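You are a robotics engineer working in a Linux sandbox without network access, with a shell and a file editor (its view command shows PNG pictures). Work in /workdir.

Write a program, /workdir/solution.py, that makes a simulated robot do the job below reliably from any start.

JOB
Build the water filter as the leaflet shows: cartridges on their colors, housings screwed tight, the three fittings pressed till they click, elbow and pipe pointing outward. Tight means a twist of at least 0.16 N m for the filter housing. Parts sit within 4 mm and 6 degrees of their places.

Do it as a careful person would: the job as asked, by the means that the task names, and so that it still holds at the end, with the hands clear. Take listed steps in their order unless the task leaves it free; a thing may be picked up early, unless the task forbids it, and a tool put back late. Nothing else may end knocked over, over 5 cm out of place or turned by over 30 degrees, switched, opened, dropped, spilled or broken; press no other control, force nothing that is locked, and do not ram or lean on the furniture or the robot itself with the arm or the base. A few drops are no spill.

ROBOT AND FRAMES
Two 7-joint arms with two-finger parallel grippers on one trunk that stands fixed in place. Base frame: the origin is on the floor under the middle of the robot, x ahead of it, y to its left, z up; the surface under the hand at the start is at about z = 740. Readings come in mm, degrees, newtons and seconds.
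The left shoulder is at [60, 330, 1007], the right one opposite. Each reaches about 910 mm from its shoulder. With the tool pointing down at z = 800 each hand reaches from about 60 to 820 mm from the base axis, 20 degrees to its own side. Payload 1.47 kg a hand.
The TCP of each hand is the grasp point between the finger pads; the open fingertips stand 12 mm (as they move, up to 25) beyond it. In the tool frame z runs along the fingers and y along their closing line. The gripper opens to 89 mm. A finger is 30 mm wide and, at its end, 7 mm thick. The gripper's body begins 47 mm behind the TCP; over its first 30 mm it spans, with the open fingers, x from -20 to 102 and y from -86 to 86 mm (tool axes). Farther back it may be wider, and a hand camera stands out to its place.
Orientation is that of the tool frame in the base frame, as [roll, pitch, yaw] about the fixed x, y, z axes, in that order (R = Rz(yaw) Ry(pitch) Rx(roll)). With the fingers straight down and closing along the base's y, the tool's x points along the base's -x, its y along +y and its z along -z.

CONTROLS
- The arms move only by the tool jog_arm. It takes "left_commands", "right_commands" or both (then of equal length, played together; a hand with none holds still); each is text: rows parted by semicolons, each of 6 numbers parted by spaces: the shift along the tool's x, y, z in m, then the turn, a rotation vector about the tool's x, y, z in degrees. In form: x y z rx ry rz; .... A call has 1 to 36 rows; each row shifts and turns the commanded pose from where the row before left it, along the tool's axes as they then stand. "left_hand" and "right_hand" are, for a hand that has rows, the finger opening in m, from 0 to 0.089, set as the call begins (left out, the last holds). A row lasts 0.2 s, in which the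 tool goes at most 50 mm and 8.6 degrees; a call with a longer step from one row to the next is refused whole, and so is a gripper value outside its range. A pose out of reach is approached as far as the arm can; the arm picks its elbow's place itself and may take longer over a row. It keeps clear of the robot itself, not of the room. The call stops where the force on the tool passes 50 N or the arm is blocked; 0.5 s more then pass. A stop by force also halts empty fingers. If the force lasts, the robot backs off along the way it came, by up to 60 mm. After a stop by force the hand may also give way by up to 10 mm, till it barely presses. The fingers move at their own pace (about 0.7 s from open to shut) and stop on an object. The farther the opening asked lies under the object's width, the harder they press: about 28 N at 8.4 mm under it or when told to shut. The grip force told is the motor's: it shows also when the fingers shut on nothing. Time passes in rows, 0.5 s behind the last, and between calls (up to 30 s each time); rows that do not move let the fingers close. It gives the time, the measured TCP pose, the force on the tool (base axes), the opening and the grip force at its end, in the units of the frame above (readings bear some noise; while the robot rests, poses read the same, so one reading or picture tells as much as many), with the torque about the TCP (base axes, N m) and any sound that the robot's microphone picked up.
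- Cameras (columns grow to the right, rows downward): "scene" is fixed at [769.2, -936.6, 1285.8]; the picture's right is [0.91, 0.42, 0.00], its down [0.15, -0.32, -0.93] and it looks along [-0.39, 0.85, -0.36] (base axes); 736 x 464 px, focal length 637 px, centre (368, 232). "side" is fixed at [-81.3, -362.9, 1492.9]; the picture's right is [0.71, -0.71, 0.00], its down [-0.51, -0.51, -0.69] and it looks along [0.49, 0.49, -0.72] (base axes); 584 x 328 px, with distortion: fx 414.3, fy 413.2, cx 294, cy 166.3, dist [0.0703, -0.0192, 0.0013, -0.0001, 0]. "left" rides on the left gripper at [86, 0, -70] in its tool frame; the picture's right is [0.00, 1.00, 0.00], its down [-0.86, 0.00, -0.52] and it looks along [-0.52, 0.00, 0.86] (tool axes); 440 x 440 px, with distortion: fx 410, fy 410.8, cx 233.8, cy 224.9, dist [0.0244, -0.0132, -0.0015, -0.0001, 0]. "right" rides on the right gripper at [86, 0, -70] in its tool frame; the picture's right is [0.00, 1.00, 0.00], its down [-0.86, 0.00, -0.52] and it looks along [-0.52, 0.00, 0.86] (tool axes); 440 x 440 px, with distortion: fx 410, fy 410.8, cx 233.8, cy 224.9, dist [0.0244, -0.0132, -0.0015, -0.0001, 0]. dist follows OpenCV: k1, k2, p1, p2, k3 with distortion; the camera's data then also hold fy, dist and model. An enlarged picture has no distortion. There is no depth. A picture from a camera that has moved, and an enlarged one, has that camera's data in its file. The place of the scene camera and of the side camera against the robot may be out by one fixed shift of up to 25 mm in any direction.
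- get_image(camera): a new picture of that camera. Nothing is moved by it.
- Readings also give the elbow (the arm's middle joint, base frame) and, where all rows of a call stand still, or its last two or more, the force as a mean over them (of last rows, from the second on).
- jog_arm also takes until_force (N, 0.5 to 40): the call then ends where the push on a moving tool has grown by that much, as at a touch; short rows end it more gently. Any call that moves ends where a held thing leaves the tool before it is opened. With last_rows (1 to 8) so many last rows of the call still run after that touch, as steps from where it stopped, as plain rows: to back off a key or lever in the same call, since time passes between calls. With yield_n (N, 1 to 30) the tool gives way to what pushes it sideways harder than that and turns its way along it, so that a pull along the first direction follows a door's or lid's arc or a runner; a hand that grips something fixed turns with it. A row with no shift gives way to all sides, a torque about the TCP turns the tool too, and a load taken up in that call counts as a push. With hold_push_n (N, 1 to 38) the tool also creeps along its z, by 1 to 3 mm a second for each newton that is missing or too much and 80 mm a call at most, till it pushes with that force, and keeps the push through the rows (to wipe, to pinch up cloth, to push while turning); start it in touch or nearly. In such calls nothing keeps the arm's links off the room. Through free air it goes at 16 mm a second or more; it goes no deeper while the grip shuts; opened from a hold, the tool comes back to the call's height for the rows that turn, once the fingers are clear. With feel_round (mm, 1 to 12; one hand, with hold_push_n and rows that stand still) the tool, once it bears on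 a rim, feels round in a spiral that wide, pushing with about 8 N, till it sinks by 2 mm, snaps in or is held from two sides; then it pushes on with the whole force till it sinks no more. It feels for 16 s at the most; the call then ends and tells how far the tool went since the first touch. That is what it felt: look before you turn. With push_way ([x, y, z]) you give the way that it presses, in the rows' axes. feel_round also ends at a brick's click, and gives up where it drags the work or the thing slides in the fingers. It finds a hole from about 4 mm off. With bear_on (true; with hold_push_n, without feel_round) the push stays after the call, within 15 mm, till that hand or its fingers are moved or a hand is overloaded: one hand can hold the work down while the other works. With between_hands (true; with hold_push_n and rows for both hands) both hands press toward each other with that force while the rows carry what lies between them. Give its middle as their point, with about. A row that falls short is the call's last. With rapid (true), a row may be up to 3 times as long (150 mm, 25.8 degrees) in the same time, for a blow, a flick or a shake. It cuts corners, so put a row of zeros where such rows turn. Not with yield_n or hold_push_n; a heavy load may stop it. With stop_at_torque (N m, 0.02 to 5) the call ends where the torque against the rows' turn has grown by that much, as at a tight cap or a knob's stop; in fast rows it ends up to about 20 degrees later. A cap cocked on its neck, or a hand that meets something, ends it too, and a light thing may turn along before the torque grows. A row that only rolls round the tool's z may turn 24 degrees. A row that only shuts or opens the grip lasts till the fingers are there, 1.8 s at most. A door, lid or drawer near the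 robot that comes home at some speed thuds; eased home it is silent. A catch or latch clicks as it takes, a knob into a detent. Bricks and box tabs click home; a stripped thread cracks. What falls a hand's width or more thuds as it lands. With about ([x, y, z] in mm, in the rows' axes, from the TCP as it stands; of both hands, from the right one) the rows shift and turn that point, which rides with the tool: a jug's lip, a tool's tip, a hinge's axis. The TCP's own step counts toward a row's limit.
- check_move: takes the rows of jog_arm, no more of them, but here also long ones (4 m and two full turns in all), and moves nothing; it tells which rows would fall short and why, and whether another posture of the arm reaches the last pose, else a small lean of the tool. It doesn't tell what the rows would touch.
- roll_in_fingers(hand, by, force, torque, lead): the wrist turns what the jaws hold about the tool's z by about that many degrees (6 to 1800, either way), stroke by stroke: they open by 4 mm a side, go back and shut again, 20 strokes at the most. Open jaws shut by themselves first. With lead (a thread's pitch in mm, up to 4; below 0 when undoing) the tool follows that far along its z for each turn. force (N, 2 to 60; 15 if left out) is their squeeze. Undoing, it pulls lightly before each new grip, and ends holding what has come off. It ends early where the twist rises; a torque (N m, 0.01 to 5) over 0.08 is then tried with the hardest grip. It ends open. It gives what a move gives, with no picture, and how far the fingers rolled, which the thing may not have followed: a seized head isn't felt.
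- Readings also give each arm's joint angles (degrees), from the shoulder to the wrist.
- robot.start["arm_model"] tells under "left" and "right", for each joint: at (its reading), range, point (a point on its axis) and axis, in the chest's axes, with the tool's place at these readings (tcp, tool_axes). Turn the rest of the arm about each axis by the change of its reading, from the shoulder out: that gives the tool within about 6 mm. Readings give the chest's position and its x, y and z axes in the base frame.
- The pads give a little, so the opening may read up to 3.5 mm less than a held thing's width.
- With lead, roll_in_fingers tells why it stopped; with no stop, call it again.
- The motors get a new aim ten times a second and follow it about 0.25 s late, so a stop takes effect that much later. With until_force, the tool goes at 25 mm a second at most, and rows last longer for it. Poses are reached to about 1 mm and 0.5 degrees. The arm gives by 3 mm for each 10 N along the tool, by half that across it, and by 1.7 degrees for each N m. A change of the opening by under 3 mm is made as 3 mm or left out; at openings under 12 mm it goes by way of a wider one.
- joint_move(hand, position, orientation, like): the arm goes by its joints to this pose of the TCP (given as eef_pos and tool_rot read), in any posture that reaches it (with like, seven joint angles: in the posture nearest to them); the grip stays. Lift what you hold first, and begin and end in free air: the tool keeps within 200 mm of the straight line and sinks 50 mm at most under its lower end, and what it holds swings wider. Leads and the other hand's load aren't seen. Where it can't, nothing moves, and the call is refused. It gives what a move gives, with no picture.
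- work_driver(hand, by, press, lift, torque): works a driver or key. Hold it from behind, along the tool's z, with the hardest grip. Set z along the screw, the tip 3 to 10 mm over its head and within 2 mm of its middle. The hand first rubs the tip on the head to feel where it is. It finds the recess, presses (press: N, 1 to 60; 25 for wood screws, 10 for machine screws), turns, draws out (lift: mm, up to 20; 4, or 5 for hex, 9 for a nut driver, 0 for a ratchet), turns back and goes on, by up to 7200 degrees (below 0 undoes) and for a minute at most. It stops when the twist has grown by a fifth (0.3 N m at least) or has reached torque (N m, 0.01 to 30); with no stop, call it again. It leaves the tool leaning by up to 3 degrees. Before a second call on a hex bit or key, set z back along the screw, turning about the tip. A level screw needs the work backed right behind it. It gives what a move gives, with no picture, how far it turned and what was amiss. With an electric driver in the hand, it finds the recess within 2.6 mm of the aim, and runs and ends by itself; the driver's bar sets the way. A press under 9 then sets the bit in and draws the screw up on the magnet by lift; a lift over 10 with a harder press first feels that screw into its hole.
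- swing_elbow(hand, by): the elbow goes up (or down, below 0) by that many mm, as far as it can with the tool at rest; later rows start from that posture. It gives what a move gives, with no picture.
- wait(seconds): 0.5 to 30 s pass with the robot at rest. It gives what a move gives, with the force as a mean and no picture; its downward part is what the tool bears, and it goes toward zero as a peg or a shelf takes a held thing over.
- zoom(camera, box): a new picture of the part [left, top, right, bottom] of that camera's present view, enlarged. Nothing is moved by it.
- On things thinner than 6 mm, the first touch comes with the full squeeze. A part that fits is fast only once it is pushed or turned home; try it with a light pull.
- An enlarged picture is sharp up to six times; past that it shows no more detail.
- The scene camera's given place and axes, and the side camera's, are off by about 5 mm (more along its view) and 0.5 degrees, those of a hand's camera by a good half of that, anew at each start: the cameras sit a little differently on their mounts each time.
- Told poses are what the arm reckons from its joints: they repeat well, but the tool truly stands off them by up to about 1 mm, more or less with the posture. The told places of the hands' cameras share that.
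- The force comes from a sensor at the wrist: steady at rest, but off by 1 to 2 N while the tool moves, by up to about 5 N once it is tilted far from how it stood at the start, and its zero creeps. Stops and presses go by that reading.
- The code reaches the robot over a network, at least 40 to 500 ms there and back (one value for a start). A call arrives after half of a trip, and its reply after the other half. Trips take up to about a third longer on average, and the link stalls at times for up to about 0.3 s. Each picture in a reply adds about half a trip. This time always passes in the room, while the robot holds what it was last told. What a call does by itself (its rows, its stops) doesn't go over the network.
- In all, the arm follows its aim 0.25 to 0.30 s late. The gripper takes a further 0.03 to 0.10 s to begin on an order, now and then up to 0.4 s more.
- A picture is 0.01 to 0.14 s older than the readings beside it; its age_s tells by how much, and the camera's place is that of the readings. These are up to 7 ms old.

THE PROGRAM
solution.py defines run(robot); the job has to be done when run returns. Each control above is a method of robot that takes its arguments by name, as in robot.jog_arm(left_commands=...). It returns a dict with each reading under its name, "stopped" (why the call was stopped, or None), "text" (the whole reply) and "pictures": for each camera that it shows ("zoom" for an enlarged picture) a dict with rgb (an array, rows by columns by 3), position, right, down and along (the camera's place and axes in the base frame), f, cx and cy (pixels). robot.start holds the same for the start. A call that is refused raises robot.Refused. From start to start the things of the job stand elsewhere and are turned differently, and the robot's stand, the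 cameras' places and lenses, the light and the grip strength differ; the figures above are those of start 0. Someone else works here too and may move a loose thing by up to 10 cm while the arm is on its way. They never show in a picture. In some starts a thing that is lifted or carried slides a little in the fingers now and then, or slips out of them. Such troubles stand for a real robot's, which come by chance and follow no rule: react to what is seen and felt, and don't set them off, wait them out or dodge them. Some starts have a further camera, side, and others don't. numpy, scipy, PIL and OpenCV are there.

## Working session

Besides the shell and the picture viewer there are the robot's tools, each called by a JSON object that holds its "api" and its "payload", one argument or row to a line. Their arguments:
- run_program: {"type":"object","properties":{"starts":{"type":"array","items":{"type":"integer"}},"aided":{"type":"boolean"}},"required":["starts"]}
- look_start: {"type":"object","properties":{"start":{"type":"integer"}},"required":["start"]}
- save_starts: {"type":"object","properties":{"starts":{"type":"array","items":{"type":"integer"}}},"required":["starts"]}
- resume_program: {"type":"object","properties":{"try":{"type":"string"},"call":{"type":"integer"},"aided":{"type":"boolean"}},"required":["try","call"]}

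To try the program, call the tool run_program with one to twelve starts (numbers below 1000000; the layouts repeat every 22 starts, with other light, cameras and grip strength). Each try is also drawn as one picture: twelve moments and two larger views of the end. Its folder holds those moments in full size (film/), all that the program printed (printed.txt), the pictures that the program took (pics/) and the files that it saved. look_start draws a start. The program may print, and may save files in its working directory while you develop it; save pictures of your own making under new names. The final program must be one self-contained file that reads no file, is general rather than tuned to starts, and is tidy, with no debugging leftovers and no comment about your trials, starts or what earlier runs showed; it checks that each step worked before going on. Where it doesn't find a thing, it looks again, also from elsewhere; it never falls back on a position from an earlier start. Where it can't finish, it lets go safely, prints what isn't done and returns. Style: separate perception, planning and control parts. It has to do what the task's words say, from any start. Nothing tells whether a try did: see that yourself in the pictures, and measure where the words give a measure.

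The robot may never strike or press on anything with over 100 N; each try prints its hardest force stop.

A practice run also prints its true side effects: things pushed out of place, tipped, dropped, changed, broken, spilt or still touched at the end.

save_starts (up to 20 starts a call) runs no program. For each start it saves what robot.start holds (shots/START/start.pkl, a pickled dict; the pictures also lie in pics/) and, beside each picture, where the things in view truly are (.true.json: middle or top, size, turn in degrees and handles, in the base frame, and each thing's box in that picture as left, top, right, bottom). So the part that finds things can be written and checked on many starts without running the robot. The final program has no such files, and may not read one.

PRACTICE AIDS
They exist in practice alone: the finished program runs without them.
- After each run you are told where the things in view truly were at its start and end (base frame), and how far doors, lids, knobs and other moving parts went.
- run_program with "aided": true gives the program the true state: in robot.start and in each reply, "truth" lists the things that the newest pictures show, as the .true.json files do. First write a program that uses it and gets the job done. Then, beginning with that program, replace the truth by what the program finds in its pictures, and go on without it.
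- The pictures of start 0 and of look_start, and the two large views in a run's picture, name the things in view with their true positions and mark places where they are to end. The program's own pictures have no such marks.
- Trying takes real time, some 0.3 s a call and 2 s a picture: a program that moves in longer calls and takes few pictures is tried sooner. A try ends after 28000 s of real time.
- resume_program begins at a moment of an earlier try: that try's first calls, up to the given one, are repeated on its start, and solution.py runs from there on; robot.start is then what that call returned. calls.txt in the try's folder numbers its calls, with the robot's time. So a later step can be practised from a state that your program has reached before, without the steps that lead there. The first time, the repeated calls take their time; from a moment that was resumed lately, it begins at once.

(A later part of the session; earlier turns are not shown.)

```bash
cd /workdir && cat src/00_head.py src/20_kit.py src/40_vision.py
```

```text
"""Builds the water filter with two arms.

Parts of this file: geometry, the kit's models, the robot's model, perception,
planning, control and the job itself. Lengths are in mm, angles in degrees
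unless a name says otherwise, and a pose is a 4 x 4 matrix.
"""
import copy
import heapq
import itertools
from contextlib import contextmanager
from dataclasses import dataclass, field, replace
from functools import lru_cache

import cv2
import numpy as np
from scipy.spatial import distance
from scipy.spatial.transform import Rotation


# =============================================================================
# The kit's models
# =============================================================================
# A part's frame has its origin in the middle of the end that meets the base,
# z along its axis and x toward its barb or spout. The base's frame lies on its
# plate, with x from IN to OUT and y from the pins to the sockets. The board's
# frame lies on its top, with x toward the risers' holders and y toward the
# leaflet. The leaflet's frame lies under the middle of its lower edge.

TABLE_TOP = 740.0
TABLE_RIM = 32.0                    # of bare table on the robot's side of the board
BOARD_THICKNESS = 12.0
BOARD_HALF = np.array([420.0, 165.0])
BASE_HALF = np.array([140.0, 70.0])
BASE_THICKNESS = 32.0
NECK_HEIGHT = 12.0
PIN_HEIGHT = 13.0
RISER_DEPTH = 16.0
SOCKETS = [np.array([x, 26.0, 0]) for x in (-88, 0, 88)]
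PINS = {"elbow": np.array([-115.0, -47, 0]), "knob": np.array([0.0, -47, 0]),
        "pipe": np.array([115.0, -47, 0])}
RISER_HOLDERS = [np.array([205.0, y, 0]) for y in (-30, 40, 110)]
PIPE_HOLDER = np.array([300.0, -60, 0])
HOLDER_HEIGHT = 22.0
THREAD_LEAD = 2.1                   # mm a turn
THREAD_LENGTH = 6.3


def rectangle(half, height=0.0):
    return [(x * half[0], y * half[1], height) for x, y in ((-1, -1), (1, -1), (1, 1), (-1, 1))]


def base_shape():
    solids = [Box((*-BASE_HALF, -BASE_THICKNESS), (*BASE_HALF, 0))]
    solids += [Cylinder(socket, socket + NECK_HEIGHT * Z, 24.5) for socket in SOCKETS]
    solids += [Cylinder(pin, pin + PIN_HEIGHT * Z, 5) for pin in PINS.values()]
    shape = Shape(3.0, solids, [(x, y, 0) for x in (44, -44, 130, -130) for y in (0, 60, -62)])
    shape.polygon(rectangle(BASE_HALF), spacing=7)
    for socket in SOCKETS:
        shape.lathe([(24.3, 0, 0), (24.3, 11.4, 0), (20.3, 11.4, 1), (20.3, 0, 0), (7.1, 0, 1),
                     (7.1, -12, 0)], socket)
    for pin in PINS.values():
        shape.lathe([(5, 0, 0), (5, 12, 0), (4, 13, 1), (0, 13, 0)], pin)
    return shape


def holder_shape():
    shape = Shape(2.5, [Cylinder((0, 0, 0), HOLDER_HEIGHT * Z, 15.5)])
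    shape.lathe([(15.4, 0, 0), (15.4, 21, 0), (14.6, 22, 0), (11.4, 22, 1), (11.4, 0, 0)])
    return shape


def board_shape():
    solids = [Box((*-BOARD_HALF, -BOARD_THICKNESS), (*BOARD_HALF, 0))]
    solids += [Cylinder(place, place + 16 * Z, 12.5) for place in RISER_HOLDERS]
    shape = Shape(12.0, solids, [(x, y, 0) for x in range(-400, 401, 100) for y in (-150, 0, 150)])
    shape.polygon(rectangle(BOARD_HALF))
    return shape


def leaflet_shape():
    face = shift(0, 0, 3) @ turn(X, 62)
    discs = [(52, 61, 0), (95, 61, 0), (138, 61, 0)]
    solids = [Box((-212, 0, -6), (212, 297, 0), face), Box((-210, 45, -70), (210, 220, 0), face),
              Box((-213, -5, 0), (213, 195, 4))]
    shape = Shape(10.0, solids, apply(face, [discs[1], discs[0], discs[2], (-118, 83, 0),
                                             (-96, 75, 0), (-73, 66, 0)]))
    for corners in ([(-210, 0, 0), (210, 0, 0), (210, 297, 0), (-210, 297, 0)],
                    [(27, 12, 0), (163, 12, 0), (163, 83, 0), (27, 83, 0)]):
        shape.polygon(apply(face, corners), face[:3, 2])
    shape.spacing = 3.0
    for disc in discs:
        shape.lathe([(14, 0, 1), (0, 0, 0)], apply(face, disc), face[:3, 2])
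    return shape


def riser_shape():
    shape = Shape(2.0, [Cylinder((0, 0, 0), 68 * Z, 7)])
    shape.lathe([(4.3, 5, 0), (4.3, 0, 1), (5.8, 0, 0), (7, 1.2, 1), (7, 66.8, 1), (5.8, 68, 0),
                 (4.3, 68, 1), (4.3, 63, 0)])
    return shape


def cartridge_shape():
    shape = Shape(3.0, [Cylinder((0, 0, 0), 80 * Z, 20)])
    shape.lathe([(8, 10, 0), (8, 1.5, 1), (9.5, 0, 0), (19.7, 0.3, 1), (19.7, 79.7, 1),
                 (9.5, 80, 0), (8, 78.5, 1), (8, 70, 0)])
    return shape


def housing_shape():
    shape = Shape(3.0, [Cylinder((0, 0, 0), 93 * Z, 28.6), Cylinder(93 * Z, 110 * Z, 17)])
    shape.lathe([(25.5, 0, 0), (28.3, 0, 1), (28.3, 16, 1), (27.7, 16, 0), (27.7, 84, 1),
                 (27.7, 89, 1), (24, 93, 1), (16.9, 93, 0), (16.9, 108, 0), (14.7, 110, 1),
                 (0, 110, 0)], clear=(3,))
    return shape


def knob_shape():
    shape = Shape(2.0, [Cylinder((0, 0, 0), 24 * Z, 14)])
    shape.lathe([(5.2, 8, 0), (5.2, 1.2, 1), (6.4, 0, 0), (13.9, 0.3, 1), (13.9, 21, 1),
                 (11, 24, 1), (0, 24, 0)])
    return shape


def elbow_shape():
    barb = 24.5 * Z
    shape = Shape(2.0, [Cylinder((0, 0, 0), 34 * Z, 12), Cylinder(barb + 12 * X, barb + 29 * X, 6.2),
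                        Cylinder(barb + 29 * X, barb + 35 * X, 4.5)])
    shape.lathe([(5.2, 8, 0), (5.2, 1.2, 1), (6.4, 0, 0), (11.9, 0.3, 1), (11.9, 14, 1),
                 (11.9, 32, 1), (10, 34, 1), (0, 34, 0)])
    shape.lathe([(5.4, 11, 0), (5.4, 21, 0), (6.4, 21, 0), (5, 27, 0), (6.4, 27, 0), (4, 35, 1),
                 (0, 35, 0)], barb, X)
    return shape


def pipe_shape():
    def arc(centre, radius, headings):
        return [np.array(centre) + radius * level(angle)[[0, 2, 1]] for angle in headings]

    path = np.array([40 * Z, *arc((22, 0, 103), 22, (180, 157, 135, 112, 90)),
                     *arc((43, 0, 113), 12, (90, 60, 30, 0)), (55, 0, 100)])
    tube = [Cylinder(path[a], path[b], 4.9) for a, b in itertools.pairwise((0, 1, 3, 5, 6, 8, 10))]
    shape = Shape(2.5, [Cylinder((0, 0, 0), 40 * Z, 11), *tube])
    shape.lathe([(5.2, 8, 0), (5.2, 1.2, 0), (6.4, 0, 0), (10.9, 0.3, 1), (10.9, 14, 1),
                 (10.9, 38.2, 1), (9.5, 40, 0), (0, 40, 0)])
    for start, end in itertools.pairwise(path):
        shape.lathe([(4.8, 0, 0), (4.8, np.linalg.norm(end - start), 0)], start, end - start)
    shape.lathe([(4.8, -1, 0), (4.8, 0, 1), (0, 0, 0)], path[-1], -Z)
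    return shape


@dataclass(eq=False)
class Kind:
    """What a thing looks like, how it can rest on a level top, and where it may be held."""
    name: str
    shape: Shape
    colour: str
    rests: tuple
    rare_rests: tuple = ()
    holds: tuple = ()               # heights on the part for the pads' lowest corner
    round: bool = False             # the same however it is turned about its axis
    reversible: bool = False        # the same with either end up

    @property
    def length(self):
        return self.shape.points[:, 2].max()


UPRIGHT, LYING, UPTURNED = np.eye(4), turn(Y, -90), turn(X, 180)
BOARD = Kind("board", board_shape(), "green", (UPRIGHT,))
LEAFLET = Kind("leaflet", leaflet_shape(), "blue", (UPRIGHT,))
BASE = Kind("base", base_shape(), "white", (UPRIGHT,))
HOLDER = Kind("holder", holder_shape(), "green", (UPRIGHT,), round=True)
RISER = Kind("riser", riser_shape(), "yellow", (UPRIGHT, LYING), holds=(40, 33, 48, 20),
             round=True, reversible=True)
CARTRIDGES = {colour: Kind(f"{colour} cartridge", cartridge_shape(), colour, (UPRIGHT, LYING),
                           holds=(46, 34, 58, 22), round=True, reversible=True)
              for colour in ("orange", "black", "white")}
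HOUSING = Kind("housing", housing_shape(), "blue", (LYING, UPRIGHT), (UPTURNED,),
               holds=(95, 62, 50, 72, 38), round=True)
KNOB = Kind("knob", knob_shape(), "red", (UPRIGHT, LYING, UPTURNED), holds=(3, 8, 13), round=True)
ELBOW = Kind("elbow", elbow_shape(), "blue",
             (turn(Y, 12) @ turn(X, 90), turn(Y, 12) @ turn(X, -90), UPRIGHT), (UPTURNED,),
             holds=(3, 7, 12, 18))
PIPE = Kind("pipe", pipe_shape(), "steel", (turn(X, 94), turn(X, -94)), (UPRIGHT,),
            holds=(94, 43, 4, 14, 24, 55))
PARTS = [HOUSING] * 3 + [RISER] * 3 + [KNOB, ELBOW, *CARTRIDGES.values(), PIPE]

# =============================================================================
# Perception: pictures and the fitting of edges
# =============================================================================

HUES = {"blue": (130, 30, 0.4), "green": (-160, 35, 0.16), "red": (-24, 16, 0.5),
        "orange": (-63, 12, 0.6), "yellow": (-83, 9, 0.7)}    # angle, width, least chroma


class Camera:
    """How a hand's camera really sits, and which tones grey things have in its pictures."""

    def __init__(self):
        self.correction = np.eye(4)
        self.grey = np.array([5.1, 0, 0], np.float32)


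class View:
    """One picture of a hand's camera, freed of distortion."""

    def __init__(self, picture, camera, tool, opening):
        self.camera, self.tool, self.opening = camera, tool, opening
        self.focal, self.centre = picture["f"], np.array([picture["cx"], picture["cy"]]) - 0.5
        self.rgb, self.size = picture["rgb"], np.array(picture["rgb"].shape[1::-1])
        if "dist" in picture:
            told, plain = (np.array([[self.focal, 0, self.centre[0]], [0, fy, self.centre[1]], Z])
                           for fy in (picture.get("fy", self.focal), self.focal))
            grid = cv2.initUndistortRectifyMap(told, np.array(picture["dist"], float), None, plain,
                                               tuple(self.size), cv2.CV_32FC1)
            self.rgb = cv2.remap(self.rgb, *grid, cv2.INTER_CUBIC, borderMode=cv2.BORDER_REPLICATE)
        self.fingers = [link.moved(tool) for link in finger_solids(round(opening))[:6]]
        self._tones = {}

    @property
    def pose(self):
        return self.tool @ CAMERA_IN_TOOL @ self.camera.correction

    @property
    def eye(self):
        return self.pose[:3, 3]

    def project(self, points):
        """The points' pixels and depths."""
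        pose = self.pose
        local = (points - pose[:3, 3]) @ pose[:3, :3]
        depth = np.maximum(local[..., 2], 1.0)
        return local[..., :2] * (self.focal / depth[..., None]) + self.centre, depth

    def shows(self, points, screens=(), border=4):
        """Which points lie in the picture, hidden by neither the fingers nor the screens."""
        pixels, _ = self.project(points)
        shown = ((pixels > border) & (pixels < self.size - 1 - border)).all(-1)
        if shown.any():
            eye, middle = self.eye, points[shown].mean(0)
            spread = np.linalg.norm(points[shown] - middle, axis=1).max()
            sight = Cylinder(eye, middle, spread)
            for screen in [*self.fingers, *screens]:
                if sight.distance(screen.centre) < screen.reach + spread:
                    shown &= ~screen.hides(points, eye)
        return shown

    def tones(self, blur):
        """Log brightness and two log colour ratios, so that shade changes only the first."""
        if blur not in self._tones:
            smooth = cv2.GaussianBlur(self.rgb.astype(np.float32), (0, 0), blur)
            red, green, blue = np.log(smooth + 10).transpose(2, 0, 1)
            self._tones[blur] = np.dstack([(red + green + blue) / 3, red - green,
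                                           blue - (red + green) / 2])
        return self._tones[blur]

    def likeness(self, colour):
        """For each pixel, from 0 to 1, how well it has this colour."""
        light, redness, blueness = (self.tones(1.0) - self.camera.grey).transpose(2, 0, 1)
        chroma = np.hypot(redness, blueness)
        if colour in HUES:
            angle, width, least = HUES[colour]
            off = np.abs(wrap(np.degrees(np.arctan2(blueness, redness)) - angle))
            return ramp(off, 1.6 * width, width) * ramp(chroma, 0.5 * least, least)
        bright = {"white": ramp(light, -1.2, -0.7), "black": ramp(light, -0.4, -0.9), "steel": 1}
        return bright[colour] * ramp(chroma, 0.45, 0.3) * (1 - 0.8 * self.likeness("green"))


def sample(image, pixels):
    """The image's values at an array of pixels of shape (rows, columns, 2)."""
    pixels = np.ascontiguousarray(pixels, np.float32)
    return cv2.remap(image, pixels, None, cv2.INTER_LINEAR, borderMode=cv2.BORDER_REPLICATE)


@dataclass
class Matches:
    """A shape's edge points, each with the line in a picture on which it was found."""
    view: View
    points: np.ndarray
    normals: np.ndarray
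    goals: np.ndarray
    strength: np.ndarray

    def misses(self, pose):
        """How far each point lies from its line, in mm, and how a world shift changes that."""
        points, camera = apply(pose, self.points), self.view.pose
        pixels, depth = self.view.project(points)
        local = (points - camera[:3, 3]) @ camera[:3, :3]
        slope = np.c_[self.normals, -(self.normals * local[:, :2]).sum(1) / depth]
        miss = (self.goals - (pixels * self.normals).sum(1)) * depth / self.view.focal
        return miss, slope @ camera[:3, :3].T, points


def match_edges(view, shape, pose, spread, screens=()):
    """Looks across each of the shape's edges for a step in the picture, about `spread` mm far."""
    if not view.shows(apply(pose, shape.fixed[::4, 0])).any():
        return None
    local, tangents = shape.edges(apply(inverse(pose), view.eye))
    shown = view.shows(apply(pose, local), screens)
    if shown.sum() < 6:
        return None
    local, tangents = local[shown], tangents[shown]
    pixels, depth = view.project(apply(pose, local))
    along = unit(view.project(apply(pose, local + 0.1 * tangents))[0] - pixels)
    normals = np.c_[along[:, 1], -along[:, 0]]
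    scale = view.focal / np.median(depth)
    width = max(spread * scale, 1.2)
    blur = float(min((0.7, 1.0, 1.6, 2.5), key=lambda blur: abs(blur - 0.2 * width)))
    pitch = max(0.5, blur / 2)
    offsets = np.arange(-np.ceil(2.5 * width / pitch) - 2, np.ceil(2.5 * width / pitch) + 3) * pitch
    across = pixels[:, None] + offsets[:, None] * normals[:, None]
    tones, lane = view.tones(blur), np.clip(0.6 * scale, 1.0, 3.0)
    profile = sum(sample(tones, across + k * lane * along[:, None]) for k in (-1, 0, 1)) / 3
    slope = (profile[:, 2:] - profile[:, :-2]) * np.array([0.7, 1, 1]) / (2 * pitch)
    step = np.linalg.norm(slope, axis=2) * 2.5 * np.hypot(blur, 0.9)
    before, middle, after = step[:, :-2], step[:, 1:-1], step[:, 2:]
    strength = middle ** 2 / (middle ** 2 + 0.12 ** 2) * (middle >= np.maximum(before, after))
    merit = strength * middle ** 0.3 * np.exp(-0.5 * (offsets[2:-2] / width) ** 2)
    best = np.arange(len(local)), merit.argmax(1)
    bend = np.maximum(2 * middle[best] - before[best] - after[best], 1e-6)
    found = offsets[2:-2][best[1]] + pitch * np.clip(0.5 * (after - before)[best] / bend, -1, 1)
    return Matches(view, local, normals, (pixels * normals).sum(1) + found, strength[best])


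@dataclass
class Belief:
    """A pose with its uncertainty along and about the axes of a frame (mm, then degrees)."""
    pose: np.ndarray
    sigma: tuple
    axes: np.ndarray = field(default_factory=lambda: np.eye(3))
    hinge: np.ndarray = None        # the point of the shape that it turns about, if not its middle

    def information(self):
        frame = np.kron(np.eye(2), self.axes)
        return frame @ np.diag(np.r_[self.sigma[:3], np.radians(self.sigma[3:])] ** -2.0) @ frame.T


def fit_pose(shape, belief, views, spreads, screens=(), start=None):
    """Lays the shape's edges on those in the pictures, looking less far in each round."""
    pose, prior = belief.pose if start is None else start, belief.information()
    hinge = shape.middle if belief.hinge is None else belief.hinge
    for spread in spreads:
        found = [m for m in (match_edges(v, shape, pose, spread, screens) for v in views) if m]
        for tolerance in (1.0, 0.7, 0.5):
            pivot = apply(pose, hinge)
            normal, pull = prior.copy(), prior @ difference(belief.pose, pose, hinge)
            for matches in found:
                miss, slope, points = matches.misses(pose)
                rows = np.c_[slope, np.cross(points - pivot, slope)]
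                noise = 0.3 + np.linalg.norm(pivot - matches.view.eye) / 300
                outlier = miss / (tolerance * max(spread, noise))
                weight = (matches.strength / (1 + outlier ** 2) ** 2
                          * min(1, 80 / len(miss)) / noise ** 2)
                normal += rows.T @ (rows * weight[:, None])
                pull += rows.T @ (miss * weight)
            pose = nudged(pose, np.linalg.solve(normal, pull), pivot)
    return pose


def edge_support(shape, pose, views, screens=()):
    """How well the pictures bear out the shape's edges in all its zones, and how many were tried.

    Edges that run in a rare direction, like the ends of a rod, count for more.
    """
    sums, counts = np.zeros((2, len(shape.zones)))
    for view in views:
        tolerance = 0.4 + np.linalg.norm(apply(pose, shape.middle) - view.eye) / 400
        matches = match_edges(view, shape, pose, tolerance, screens)
        if matches:
            zone = np.linalg.norm(matches.points[:, None] - shape.zones, axis=2).argmin(1)
            rarity = 1 / (0.1 + ((matches.normals @ matches.normals.T) ** 2).mean(1))
            rarity /= rarity.mean()
            fit = matches.strength * np.exp(-0.5 * (matches.misses(pose)[0] / tolerance) ** 2)
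            np.add.at(sums, zone, rarity * fit)
            np.add.at(counts, zone, rarity)
    if not counts.any():
        return 0.0, 0
    means = (sums + 0.5) / (counts + 2)
    return float(np.exp(np.average(np.log(means), weights=np.sqrt(counts)))), round(counts.sum())


def calibrate(camera, views):
    """Learns the camera's grey from the table, and its true place from the hand's own fingers."""
    tones = np.vstack([view.tones(1.0)[::5, ::5].reshape(-1, 3) for view in views])
    bright = tones[tones[:, 0] > np.percentile(tones[:, 0], 50)]
    plain = bright[(np.abs(bright[:, 1:] - [0.04, -0.1]) < [0.15, 0.3]).all(1)]
    if len(plain) > 100:
        camera.grey = np.median(plain, axis=0)

    camera.correction = np.eye(4)
    own = [copy.copy(view) for view in views]
    for view in own:
        view.tool, view.fingers = np.eye(4), []
    shape = finger_shape(np.median([view.opening for view in views]))
    belief = Belief(np.eye(4), (3, 3, 3, 0.25, 0.25, 0.25))
    fits = [fit_pose(shape, belief, own, (2.5, 1.5, 0.8, 0.4), start=shift(offset))
            for offset in (0 * X, 3 * X, -3 * X, 3 * Y, -3 * Y, 4 * Z, -4 * Z)]
    seen = max(fits, key=lambda pose: edge_support(shape, pose, own))
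    camera.correction = inverse(CAMERA_IN_TOOL) @ inverse(seen) @ CAMERA_IN_TOOL
```

```bash
cd /workdir && cat src/10_geometry.py src/30_robot_model.py; cat dev/debug.py
```

```text
# =============================================================================
# Geometry
# =============================================================================

X, Y, Z = np.eye(3)


def unit(v):
    v = np.asarray(v, float)
    return v / np.maximum(np.linalg.norm(v, axis=-1, keepdims=True), 1e-12)


def make_pose(rotation=None, position=(0, 0, 0)):
    pose = np.eye(4)
    if rotation is not None:
        pose[:3, :3] = rotation
    pose[:3, 3] = position
    return pose


def shift(x, y=None, z=None):
    return make_pose(position=x if y is None else (x, y, z))


def turn(axis, degrees, about=(0, 0, 0)):
    rotation = Rotation.from_rotvec(unit(axis) * np.radians(degrees)).as_matrix()
    return make_pose(rotation, np.asarray(about) - rotation @ about)


def inverse(pose):
    return np.linalg.inv(pose)


def apply(pose, points):
    """Points moved by one pose, or by a stack of poses (then one set per pose)."""
    points = np.asarray(points, float)
    if pose.ndim == 2:
        return points @ pose[:3, :3].T + pose[:3, 3]
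    return points @ pose[:, :3, :3].transpose(0, 2, 1) + pose[:, None, :3, 3]


def rotation_vector(rotation):
    return Rotation.from_matrix(rotation).as_rotvec()


def angle_between(a, b):
    return np.degrees(np.arccos(np.clip(unit(a) @ unit(b), -1, 1)))


def heading(v):
    return np.degrees(np.arctan2(v[1], v[0]))


def wrap(degrees):
    return (degrees + 180) % 360 - 180


def level(degrees):
    """The horizontal unit vector with this heading."""
    return np.array([np.cos(np.radians(degrees)), np.sin(np.radians(degrees)), 0])


def perpendicular(axis):
    return unit(np.cross(axis, X if abs(axis[0]) < 0.8 else Y))


def nudged(pose, step, pivot):
    """The pose turned by step[3:] (radians) about the pivot, then shifted by step[:3]."""
    rotation = Rotation.from_rotvec(step[3:]).as_matrix()
    return make_pose(rotation, pivot - rotation @ pivot + step[:3]) @ pose


def difference(pose, reference, local_point):
    """The step for nudged() that leads from the reference to the pose."""
    return np.r_[apply(pose, local_point) - apply(reference, local_point),
                 rotation_vector(pose[:3, :3] @ reference[:3, :3].T)]


def thinned(items, count):
    """At most `count` of the items, evenly picked."""
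    return items[np.linspace(0, len(items) - 1, min(count, len(items))).round().astype(int)]


def ramp(value, zero, one):
    return np.clip((value - zero) / (one - zero), 0, 1)


def straight(start, end, stride):
    """Poses on the straight way from start (left out) to end, `stride` mm or 6 degrees apart."""
    step = difference(end, start, np.zeros(3))
    count = int(np.ceil(max(np.linalg.norm(step[:3]) / stride, np.degrees(np.linalg.norm(step[3:])) / 6, 1)))
    return [nudged(start, step * k / count, start[:3, 3]) for k in range(1, count + 1)]


class Box:
    def __init__(self, low, high, pose=None):
        low, high = np.array(low, float), np.array(high, float)
        self.half = np.abs(high - low) / 2
        self.pose = (np.eye(4) if pose is None else pose) @ shift((low + high) / 2)
        self.centre, self.reach = self.pose[:3, 3], np.linalg.norm(self.half)

    def moved(self, pose):
        return Box(-self.half, self.half, pose @ self.pose)

    def distance(self, points):
        over = np.abs((points - self.centre) @ self.pose[:3, :3]) - self.half
        outside = np.maximum(over, 0)
        return np.sqrt((outside * outside).sum(-1)) + np.minimum(over.max(-1), 0)

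    def hides(self, points, eye):
        start = (points - self.centre) @ self.pose[:3, :3]
        ray = (eye - points) @ self.pose[:3, :3] + 1e-9
        one, other = (-self.half - start) / ray, (self.half - start) / ray
        enter, leave = np.minimum(one, other).max(-1), np.maximum(one, other).min(-1)
        return (enter < leave) & (leave > 0) & (enter < 1)

    def surface(self, spacing):
        axes = [np.linspace(-h, h, int(np.ceil(2 * h / spacing)) + 1) for h in self.half]
        grid = np.stack(np.meshgrid(*axes), -1).reshape(-1, 3)
        return apply(self.pose, grid[(np.abs(grid) >= self.half - 1e-6).any(1)])


class Cylinder:
    def __init__(self, start, end, radius):
        self.start, self.end = np.array(start, float), np.array(end, float)
        self.radius, self.axis = radius, unit(self.end - self.start)
        self.centre = (self.start + self.end) / 2
        self.half = np.linalg.norm(self.end - self.start) / 2
        self.reach = np.hypot(self.half, radius)

    def moved(self, pose):
        return Cylinder(apply(pose, self.start), apply(pose, self.end), self.radius)

    def distance(self, points):
        offset = points - self.centre
        along = offset @ self.axis
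        radial = np.sqrt(np.maximum((offset * offset).sum(-1) - along ** 2, 0)) - self.radius
        axial = np.abs(along) - self.half
        return (np.hypot(np.maximum(radial, 0), np.maximum(axial, 0))
                + np.minimum(np.maximum(radial, axial), 0))

    def hides(self, points, eye):
        start, ray = points - self.centre, eye - points
        height, climb = start @ self.axis, ray @ self.axis + 1e-9
        a = np.maximum((ray * ray).sum(-1) - climb ** 2, 1e-9)
        b = (start * ray).sum(-1) - height * climb
        square = b * b - a * ((start * start).sum(-1) - height ** 2 - self.radius ** 2)
        root = np.sqrt(np.maximum(square, 0))
        one, other = (-self.half - height) / climb, (self.half - height) / climb
        enter = np.maximum((-b - root) / a, np.minimum(one, other))
        leave = np.minimum((-b + root) / a, np.maximum(one, other))
        return (square > 0) & (enter < leave) & (leave > 0) & (enter < 1)

    def surface(self, spacing):
        u = perpendicular(self.axis)
        angles = np.linspace(0, 2 * np.pi, max(6, int(2 * np.pi * self.radius / spacing)), False)
        ring = self.radius * (np.outer(np.cos(angles), u)
                              + np.outer(np.sin(angles), np.cross(self.axis, u)))
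        middles = np.linspace(self.start, self.end, int(np.ceil(2 * self.half / spacing)) + 1)
        return (middles[:, None] + ring).reshape(-1, 3)


class Shape:
    """A rigid thing: the solids that fill it and the edges that a camera sees on it.

    Edges are fixed ones (rims and straight lines) and the outlines of cones,
    which depend on the viewpoint.
    """

    def __init__(self, spacing, solids, spots=None):
        self.spacing, self.solids = spacing, solids
        self.points = np.vstack([solid.surface(2.5 * spacing) for solid in solids])
        self.middle = (self.points.min(0) + self.points.max(0)) / 2
        self.zones = self.points[:1]            # points spread evenly over the shape
        while len(self.zones) < 8:
            gaps = np.linalg.norm(self.points[:, None] - self.zones, axis=2).min(1)
            self.zones = np.vstack([self.zones, self.points[gaps.argmax()]])
        if spots is None:
            spots = np.vstack([Cylinder(s.start + 0.2 * (s.end - s.start), s.end - 0.2 * (s.end - s.start),
                                        0.6 * s.radius).surface(4 * spacing) for s in solids])
        self.spots = np.array(spots, float)     # points that show the thing's own colour
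        self.fixed = np.zeros((0, 3, 3))        # point, tangent, way out of the material
        self.cones = np.zeros((0, 8))           # centre, axis, radius, slope
        self.bands = np.zeros((0, 9))           # opaque cones: start, axis, length, radii

    def lathe(self, profile, origin=(0, 0, 0), axis=Z, clear=()):
        """Adds a surface of revolution.

        The profile lists (radius, height, shows as a rim), with the material on
        its left. Segments named in `clear` are transparent.
        """
        origin, axis = np.array(origin, float), unit(axis)
        u = perpendicular(axis)
        corners = np.array([p[:2] for p in profile], float)
        steps = np.diff(corners, axis=0)
        normals = unit(np.c_[steps[:, 1], -steps[:, 0]])
        for k, (radius, height, is_rim) in enumerate(profile):
            if is_rim:
                count = max(12, int(2 * np.pi * radius / self.spacing))
                angles = np.linspace(0, 2 * np.pi, count, False)
                out = np.outer(np.cos(angles), u) + np.outer(np.sin(angles), np.cross(axis, u))
                free = unit(normals[max(k - 1, 0):k + 1].sum(0))
                self._add_fixed(origin + height * axis + radius * out, np.cross(axis, out),
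                                free[0] * out + free[1] * axis)
        for k, ((r0, h0), (r1, h1)) in enumerate(zip(corners, corners[1:])):
            if k not in clear:
                band = np.r_[origin + h0 * axis, axis, (h1 - h0) or 0.01, r0, r1]
                self.bands = np.vstack([self.bands, band])
            if h1 - h0 >= 2 and abs(r1 - r0) < 2 * (h1 - h0):
                count = max(1, round((h1 - h0) / self.spacing))
                for t in (np.arange(count) + 0.5) / count:
                    self.cones = np.vstack([self.cones, np.r_[
                        origin + (h0 + t * (h1 - h0)) * axis, axis,
                        r0 + t * (r1 - r0), (r1 - r0) / (h1 - h0)]])

    def line(self, start, end, free, spacing=None):
        start, end = np.array(start, float), np.array(end, float)
        count = max(1, int(np.linalg.norm(end - start) / (spacing or self.spacing)))
        points = start + np.outer((np.arange(count) + 0.5) / count, end - start)
        self._add_fixed(points, unit(end - start) + 0 * points, unit(free) + 0 * points)

    def polygon(self, corners, up=Z, spacing=None):
        """Adds the edges of a face whose corners run anticlockwise about `up`."""
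        corners = np.array(corners, float)
        for start, end in zip(corners, np.roll(corners, -1, axis=0)):
            self.line(start, end, np.cross(unit(end - start), up) + up, spacing)

    def carrying(self, loads):
        """A copy that also has the edges of other shapes, each given with its pose on this one."""
        whole = copy.copy(self)
        for shape, pose in loads:
            turned = make_pose(pose[:3, :3])
            points, tangents, free = shape.fixed.transpose(1, 0, 2)
            whole._add_fixed(apply(pose, points), apply(turned, tangents), apply(turned, free))
            whole.cones, whole.bands = (
                np.vstack([own, np.c_[apply(pose, new[:, :3]), apply(turned, new[:, 3:6]), new[:, 6:]]])
                for own, new in ((whole.cones, shape.cones), (whole.bands, shape.bands)))
        return whole

    def _add_fixed(self, points, tangents, free):
        self.fixed = np.concatenate([self.fixed, np.stack([points, tangents, free], 1)])

    def edges(self, eye):
        """Points and tangents of the edges that show from `eye` (in the shape's frame)."""
        centre, axis = self.cones[:, :3], self.cones[:, 3:6]
        radius, slope = self.cones[:, 6:7], self.cones[:, 7:8]
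        height = ((eye - centre) * axis).sum(1, keepdims=True)
        aside = eye - centre - height * axis
        cosine = (radius + slope * height) / (np.linalg.norm(aside, axis=1, keepdims=True) + 1e-9)
        sine = np.sqrt(np.maximum(1 - cosine ** 2, 0))
        found = [self.fixed]
        for side in (1, -1):
            out = cosine * unit(aside) + side * sine * np.cross(axis, unit(aside))
            outline = np.stack([centre + radius * out, unit(axis + slope * out), out], 1)
            found.append(outline[np.abs(cosine[:, 0]) < 0.95])
        points, tangents, free = np.concatenate(found).transpose(1, 0, 2)
        shown = ~self.hides(points + 0.3 * free, eye)
        return points[shown], tangents[shown]

    def hides(self, points, eye):
        start, axis = self.bands[:, :3], self.bands[:, 3:6]
        length, r0, r1 = self.bands[:, 6:].T
        ray = eye - points
        height, climb = points @ axis.T - (start * axis).sum(1), ray @ axis.T
        slope = (r1 - r0) / length
        radius, growth = r0 + slope * height, slope * climb
        a = (ray * ray).sum(1)[:, None] - climb ** 2 - growth ** 2 + 1e-9
        b = (points * ray).sum(1)[:, None] - ray @ start.T - height * climb - radius * growth
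        c = ((points ** 2).sum(1)[:, None] - 2 * points @ start.T + (start ** 2).sum(1)
             - height ** 2 - radius ** 2)
        square = b * b - a * c
        root = np.sqrt(np.maximum(square, 0))
        hidden = np.zeros(len(points), bool)
        for t in ((-b - root) / a, (-b + root) / a):
            part = (height + t * climb) / length
            hidden |= ((square > 0) & (t > 0) & (t < 1) & (part >= 0) & (part <= 1)).any(1)
        return hidden


# =============================================================================
# The robot's model
# =============================================================================

HANDS = ("left", "right")
FULL_OPENING = 89.0
FINGERS_DOWN = make_pose(np.diag([-1.0, 1.0, -1.0]))
CAMERA_IN_TOOL = shift(86, 0, -70) @ turn(Y, -31.13) @ turn(Z, 90)


def camera_tool(eye, along, down):
    """The tool's pose in which its camera looks from the eye, with about this way down its picture."""
    right = unit(np.cross(down, along))
    return make_pose(np.c_[right, np.cross(along, right), along], eye) @ inverse(CAMERA_IN_TOOL)


def in_sight(tool, point):
    """Whether the hand's camera has the point well within its picture."""
    *across, depth = apply(inverse(tool @ CAMERA_IN_TOOL), point)
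    return np.abs(across).max() < 0.47 * depth


def linkage_angle(opening):
    """How far the fingers' links (55 mm long) lean outward, in radians."""
    return np.arcsin((opening / 2 - 9.0) / 55.0)


def fingertip(opening):
    """How far the fingertips stand beyond the TCP."""
    return 55.0 * np.cos(linkage_angle(opening)) - 30.0


def _bar(start, end, width, thickness):
    """A link in the tool's y-z plane."""
    start, end = np.r_[0, start], np.r_[0, end]
    along = unit(end - start)
    frame = make_pose(np.c_[X, np.cross(along, X), along], start)
    size = np.linalg.norm(end - start)
    return Box((-width / 2, -thickness / 2, -3), (width / 2, thickness / 2, size + 3), frame)


@lru_cache(maxsize=None)
def finger_solids(opening):
    """Both pads first, then the other links of the fingers, in the tool frame."""
    gap, tip, lean = opening / 2, fingertip(opening), linkage_angle(opening)
    elbow = np.array([35, -91]) + 47 * np.array([np.sin(lean + 0.55), np.cos(lean + 0.55)])
    finger = [Box((-16, gap, tip - 38), (16, gap + 7, tip)),
              Box((-8, gap + 7, tip - 45), (8, gap + 13.5, tip - 12)),
              _bar((20, -76), (gap + 11, tip - 46), 32, 12),
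              _bar((gap + 11, tip - 46), (gap + 26, tip - 61), 18, 16),
              _bar(elbow, (gap + 26, tip - 61), 14, 14),
              _bar((35, -91), elbow, 14, 14)]
    return [solid for link in finger for solid in (link, link.moved(turn(Z, 180)))]


def finger_shape(opening):
    """The edges of the fingertips that the hand's own camera sees against the room."""
    gap, tip = opening / 2, fingertip(opening)
    shape = Shape(0.7, finger_solids(round(opening))[:2], spots=[])
    for side in (1, -1):
        mirror = np.array([1, side, 1])
        for start, end, free in (((-14.45, gap, tip - 5), (-14.45, gap, tip - 22), -X),
                                 ((-10.5, gap, tip - 1.5), (10.5, gap, tip - 1.5), Z),
                                 ((13.55, gap + 2.8, tip), (13.55, gap + 6, tip), Z),
                                 ((16.1, gap + 6.7, tip - 3), (16.1, gap + 6.7, tip - 16), Y)):
            shape.line(mirror * start, mirror * end, mirror * free)
    return shape


PALM_SOLIDS = [Box((-27, -52, -80), (27, 52, -43)), Box((-37, -50, -150), (37, 50, -80)),
               Box((-57, -19, -126), (-34, 19, -79)),
               Box((-14, -14, -27), (14, 14, 1), CAMERA_IN_TOOL),
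               Cylinder((30, 0, -125), (85, 0, -85), 7), Cylinder((0, 0, -150), (0, 0, -180), 52)]


@lru_cache(maxsize=None)
def hand_points(opening):
    """Points on the fingertips, and on the rest of the hand, in the tool frame."""
    links = finger_solids(opening)
    body = [*links[4:], *PALM_SOLIDS]
    points = np.vstack([solid.surface(20) for solid in body])
    outside = np.all([solid.distance(points) > -0.5 for solid in body], axis=0)
    return (np.vstack([s.surface(8) for s in links[:2]] + [s.surface(16) for s in links[2:4]]),
            points[outside])


class Chain:
    """The kinematics of one arm; joint angles are in radians, in stacks of seven."""

    LINK_RADIUS = 62.0

    def __init__(self, model, chest):
        self.zero = np.radians(model["at"])
        self.low, self.high = np.radians(model["range"]).T
        self.axes = unit(np.array(model["axis"]) @ chest[:3, :3].T)
        self.points = apply(chest, model["point"])
        tool = Rotation.from_matrix(np.array(model["tool_axes"]).T).as_matrix()
        self.tool = chest @ make_pose(tool, model["tcp"])
        self.shoulder = self.points[0]
        self._skew = np.array([np.cross(np.eye(3), axis) for axis in self.axes])

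    def forward(self, joints):
        """The tool's poses, and each joint's place and axis."""
        change = np.atleast_2d(joints) - self.zero
        count = len(change)
        rotation, position = np.tile(np.eye(3), (count, 1, 1)), np.zeros((count, 3))
        points, axes = np.empty((count, 7, 3)), np.empty((count, 7, 3))
        for k, skew in enumerate(self._skew):
            points[:, k] = rotation @ self.points[k] + position
            axes[:, k] = rotation @ self.axes[k]
            angle = change[:, k, None, None]
            step = np.eye(3) + np.sin(angle) * skew + (1 - np.cos(angle)) * (skew @ skew)
            rotation = rotation @ step
            position = points[:, k] - rotation @ self.points[k]
        frames = np.tile(np.eye(4), (count, 1, 1))
        frames[:, :3, :3], frames[:, :3, 3] = rotation, position
        return frames @ self.tool, points, axes

    def postures(self, targets, swivel=0.0):
        """Elbow-up joint angles that reach the targets, and whether they do."""
        wrists = targets[:, :3, 3] - 250 * targets[:, :3, 2] - self.shoulder
        joints = np.tile(np.radians([0, -10, swivel, 110, 0, 80, 0]), (len(targets), 1))
        joints[:, 0] = np.arctan2(wrists[:, 1], wrists[:, 0]) * self.axes[0, 2] - joints[:, 2]
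        tools, _, axes = self.forward(joints)
        wanted = targets[:, :3, 1] - axes[:, 6] * (targets[:, :3, 1] * axes[:, 6]).sum(1)[:, None]
        joints[:, 6] = np.arctan2((np.cross(tools[:, :3, 1], wanted) * axes[:, 6]).sum(1),
                                  (tools[:, :3, 1] * wanted).sum(1))
        joints, _ = self.follow(joints, targets, rounds=8, free_roll=True)
        joints[:, 6] = np.radians(wrap(np.degrees(joints[:, 6])))
        return self.follow(joints, targets)

    def follow(self, joints, targets, rounds=6, free_roll=False):
        """Joint angles near the given ones that reach the targets, and whether they do."""
        joints = np.array(np.atleast_2d(joints), float)
        slack = np.r_[np.zeros(6), 9.0 * free_roll]
        for round_ in range(rounds + 1):
            tools, points, axes = self.forward(joints)
            error = np.c_[(targets[:, :3, 3] - tools[:, :3, 3]) / 300, rotation_vector(
                targets[:, :3, :3] @ tools[:, :3, :3].transpose(0, 2, 1))]
            size = np.linalg.norm(error, axis=1)
            if round_ == rounds or size.max() < 1e-3:
                return joints, size < 4e-3
            rows = np.concatenate([np.cross(axes, tools[:, None, :3, 3] - points) / 300, axes], 2)
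            damped = rows.transpose(0, 2, 1) @ rows + 3e-4 * np.eye(6)
            step = (rows @ np.linalg.solve(damped, error[:, :, None]))[:, :, 0]
            step /= np.maximum(1, np.abs(step).max(1, keepdims=True) / 0.5)
            joints = np.clip(joints + step, self.low - slack, self.high + slack)

    def spare(self, joints):
        """How many degrees the joint nearest to its limit has left."""
        return np.degrees(np.minimum(joints - self.low, self.high - joints).min(-1))

    def link_points(self, joints):
        """Middles of spheres of LINK_RADIUS that cover the arm from the shoulder to the hand."""
        tools, points, _ = self.forward(joints)
        flange = tools[:, :3, 3] - 200 * tools[:, :3, 2]
        knots = [points[:, 1], points[:, 3], points[:, 5], points[:, 6], flange]
        return np.stack([a + t * (b - a) for a, b, count in zip(knots, knots[1:], (4, 6, 2, 1))
                         for t in np.arange(1, count + 1) / count], 1)

    def solids(self, joints):
        """Solids that cover the arm and its hand."""
        tool = self.forward(joints)[0][0]
        knots = [self.shoulder, *self.link_points(joints)[0]]
        return ([Cylinder(a, b, self.LINK_RADIUS + 10) for a, b in itertools.pairwise(knots)]
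                + [Box((-60, -90, -200), (115, 90, 25), tool)])

# ---- development instrumentation (not part of the final program)
import pickle as _pickle, time as _time, traceback as _tb
np.set_printoptions(precision=1, suppress=True, linewidth=200)
SHOTS=[]; STATE={'job':None,'tag':'','n':0,'truth':None,'sum':[],'after':None}; _LOG=open('log.txt','w')
def _t(): return f"[{STATE['n']}|{STATE['job'].rig.reading.get('time_s',0):.0f}]"
def log(*a): print(_t(),*a,file=_LOG,flush=True)
def note(s): STATE['sum'].append(s)
_call=Rig.call
def _logged_call(self,control,**a):
    try: r=_call(self,control,**a)
    except Refusal as e: log('   REFUSED',str(e)[:150]); note('ref'); raise
    STATE['n']+=1
    if r.get('truth') is not None: STATE['truth']=r['truth']
    hand=a.get('hand') or ('left' if 'left_commands' in a else 'right' if 'right_commands' in a else None)
    if r.get('heard'): note(str(r['heard']))
    if hand and (control!='joint_move' or r.get('stopped') or r.get('heard')):
        arm=self.arms[hand=='right']; opts={k:v for k,v in a.items() if not k.endswith('commands') and k not in('hand','push_way','position','orientation','like')}
        ex={k:v for k,v in r.items() if not k.startswith(('left','right','chest','text','pictures','truth','time','stopped ')) and v is not None}
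        log('   .',control[:4],opts,arm.pose[:3,3],'F',arm.force,'M',arm.torque.round(2).tolist(),'o',arm.opening,str(ex)[:330].replace("the force on the tool changed by as much as was asked; the commanded pose now lies ","TOUCH "))
    elif r.get('heard'): log('   heard',r['heard'])
    if STATE['after']: STATE['after'](self,control,a,r)
    return r
Rig.call=_logged_call
_look=Arm.look
def _logged_look(self,*a):
    v=_look(self,*a); w=STATE['job'].world
    SHOTS.append(dict(n=STATE['n'],tag=STATE['tag'],hand=self.hand,rgb=cv2.imencode('.png',v.rgb)[1],focal=v.focal,centre=v.centre,tool=v.tool,opening=v.opening,correction=self.camera.correction,grey=self.camera.grey,
        world=[(t.kind.name,t.pose,t.mounted) for t in (w.board,w.holder,w.leaflet,w.base,*w.parts)],truth=STATE['truth'],load=self.load and w.parts.index(self.load)))
    return v
Arm.look=_logged_look
def _near(kind,pose):
    tr=[t for t in STATE['truth'] or [] if all(w in t['name'] for w in kind.name.split())]
    if not tr or pose is None: return ''
    m=apply(pose,kind.shape.middle); t=min(tr,key=lambda t:np.linalg.norm(m-t['centre']))
    return f"true{t['centre']} tilt{t.get('tilt')} yaw{t.get('yaw')}"
def _step(a,b,kind):
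    if a is None or b is None: return ''
    d=difference(b,a,kind.shape.middle); return f"d{d[:3]} r{np.degrees(d[3:])}"
_track=track
def track(world,thing,views):
    r,p=_track(world,thing,views); log('  track',thing.kind.name,f'{r:.2f}',apply(p,thing.kind.shape.middle),_step(thing.pose,p,thing.kind),_near(thing.kind,p)); return r,p
_track_mounted=track_mounted
def track_mounted(world,thing,seat,views):
    r,p=_track_mounted(world,thing,seat,views); log('  mounted',thing.kind.name,f'{r:.2f}',apply(p,thing.kind.shape.middle),_step(seat,p,thing.kind),f'head{heading(p[:3,0]):.1f}',_near(thing.kind,p)); return r,p
_detect=detect
def detect(world,thing,views,search):
    t0=_time.process_time(); r,p=_detect(world,thing,views,search); log('  detect',thing.kind.name,f'{r:.2f}',None if p is None else (apply(p,thing.kind.shape.middle),p[2,:3].round(2).tolist()),f'{_time.process_time()-t0:.0f}s'); return r,p
_fit_held=fit_held
def fit_held(kind,pose,view,*a,**k):
    p=_fit_held(kind,pose,view,*a,**k); T=inverse(view.tool); log('  held',kind.name,f'{edge_support(kind.shape,p,[view])[0]:.2f}',apply(p,kind.shape.middle),'in tool',_step(T@pose,T@p,kind),_near(kind,p))
    if mismatch(kind,pose,p)>3: note(f'slid{mismatch(kind,pose,p):.0f}')
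    return p
def _wrap(cls,name,describe,short=None):
    f=getattr(cls,name)
    def g(self,*a,**k):
        old=STATE['tag']; STATE['tag']=name; log(name.upper(),describe(*a,**k))
        if short: note(short(*a,**k))
        try: return f(self,*a,**k)
        except Setback as e:
            if not hasattr(e,'told'): log('SETBACK',e); e.told=True; note(f"<<{STATE['n']}:{str(e)[:60]}>>")
            raise
        finally: STATE['tag']=old
    setattr(cls,name,g)
def _reach(r): return f"{r.arm.hand} tilt{r.grasp.tilt:.0f} w{r.grasp.width:.0f} h{r.grasp.pose[2,3]:.0f} play{r.grasp.play} c{r.cost:.1f} at{r.tool[:3,3]} z{r.tool[:3,2].round(2).tolist()} q{np.degrees(r.joints).round().astype(int)}"
def _to(m): return '' if m.target.entry and not m.target.headings else '~' if m.target.entry else '>S' if m.target.pose[2,2]>.5 else '>L'
_wrap(Hands,'carry',lambda th,m:f"{th.kind.name} {_to(m)} cost {m.cost:.1f}",lambda th,m:f"{th.kind.name[:3]}{_to(m)}{m.pick.arm.hand[0].upper()}{m.pick.grasp.tilt:.0f}")
_wrap(Hands,'approach',lambda th,r,*a,**k:_reach(r))
_wrap(Hands,'place',lambda r,t,*a,**k:_reach(r))
_wrap(Hands,'_lower',lambda a,p,t,search:'',None)
for _n in ('screw','press','align'): _wrap(Hands,_n,lambda th,*a,**k:th.kind.name,lambda th,*a,_n=_n,**k:_n[:3].upper())
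_wrap(Hands,'shove',lambda th,r,w:f'{th.kind.name} {w}',lambda *a:'SHOVE'); _wrap(Hands,'put_aside',lambda a:'',lambda a:'ASIDE'); _wrap(Scout,'review',lambda:'',lambda:'REVIEW')
_wrap(Scout,'locate',lambda th,*a,**k:th.kind.name,lambda th,*a,**k:'LOC-'+th.kind.name[:3])
_wrap(Job,'advance',lambda s:s.kind.name); _wrap(Job,'prepare',lambda:'')
_low=Hands._lower
def _lower(self,arm,pose,target,search):
    ok=_low(self,arm,pose,target,search); m=arm.pose[2,3]-(pose@arm.grasp.pose)[2,3]; log('  lowered',ok,f'missing {m:.1f}')
    if not ok: note(f'miss{m:.0f}')
    return ok
Hands._lower=_lower
_tig=Hands._tighten
def _tighten(self,*a):
    d,t=_tig(self,*a); log('  stroke',f'{d:.0f} {t:.2f}')
    if t>.1: note(f"{STATE['job'].steps[0].part.wound-d:.0f}/{t:.2f}")
    return d,t
Hands._tighten=_tighten
_colours=socket_colours
def socket_colours(*a):
    c=_colours(*a); log('colours',c)
    if c!=('white','black','orange'): note(str(c))
    return c
def run(robot):
    t0=_time.time(); job=STATE['job']=Job(robot)
    try: job.build()
    except Exception: print(_tb.format_exc()[-1200:])
    finally:
        _pickle.dump(SHOTS,open('shots.pkl','wb')); log('END real',round(_time.time()-t0),'cpu',round(_time.process_time()),'pics',len(SHOTS))
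        print(' '.join(STATE['sum']),f'| real {_time.time()-t0:.0f} cpu {_time.process_time():.0f}')
```

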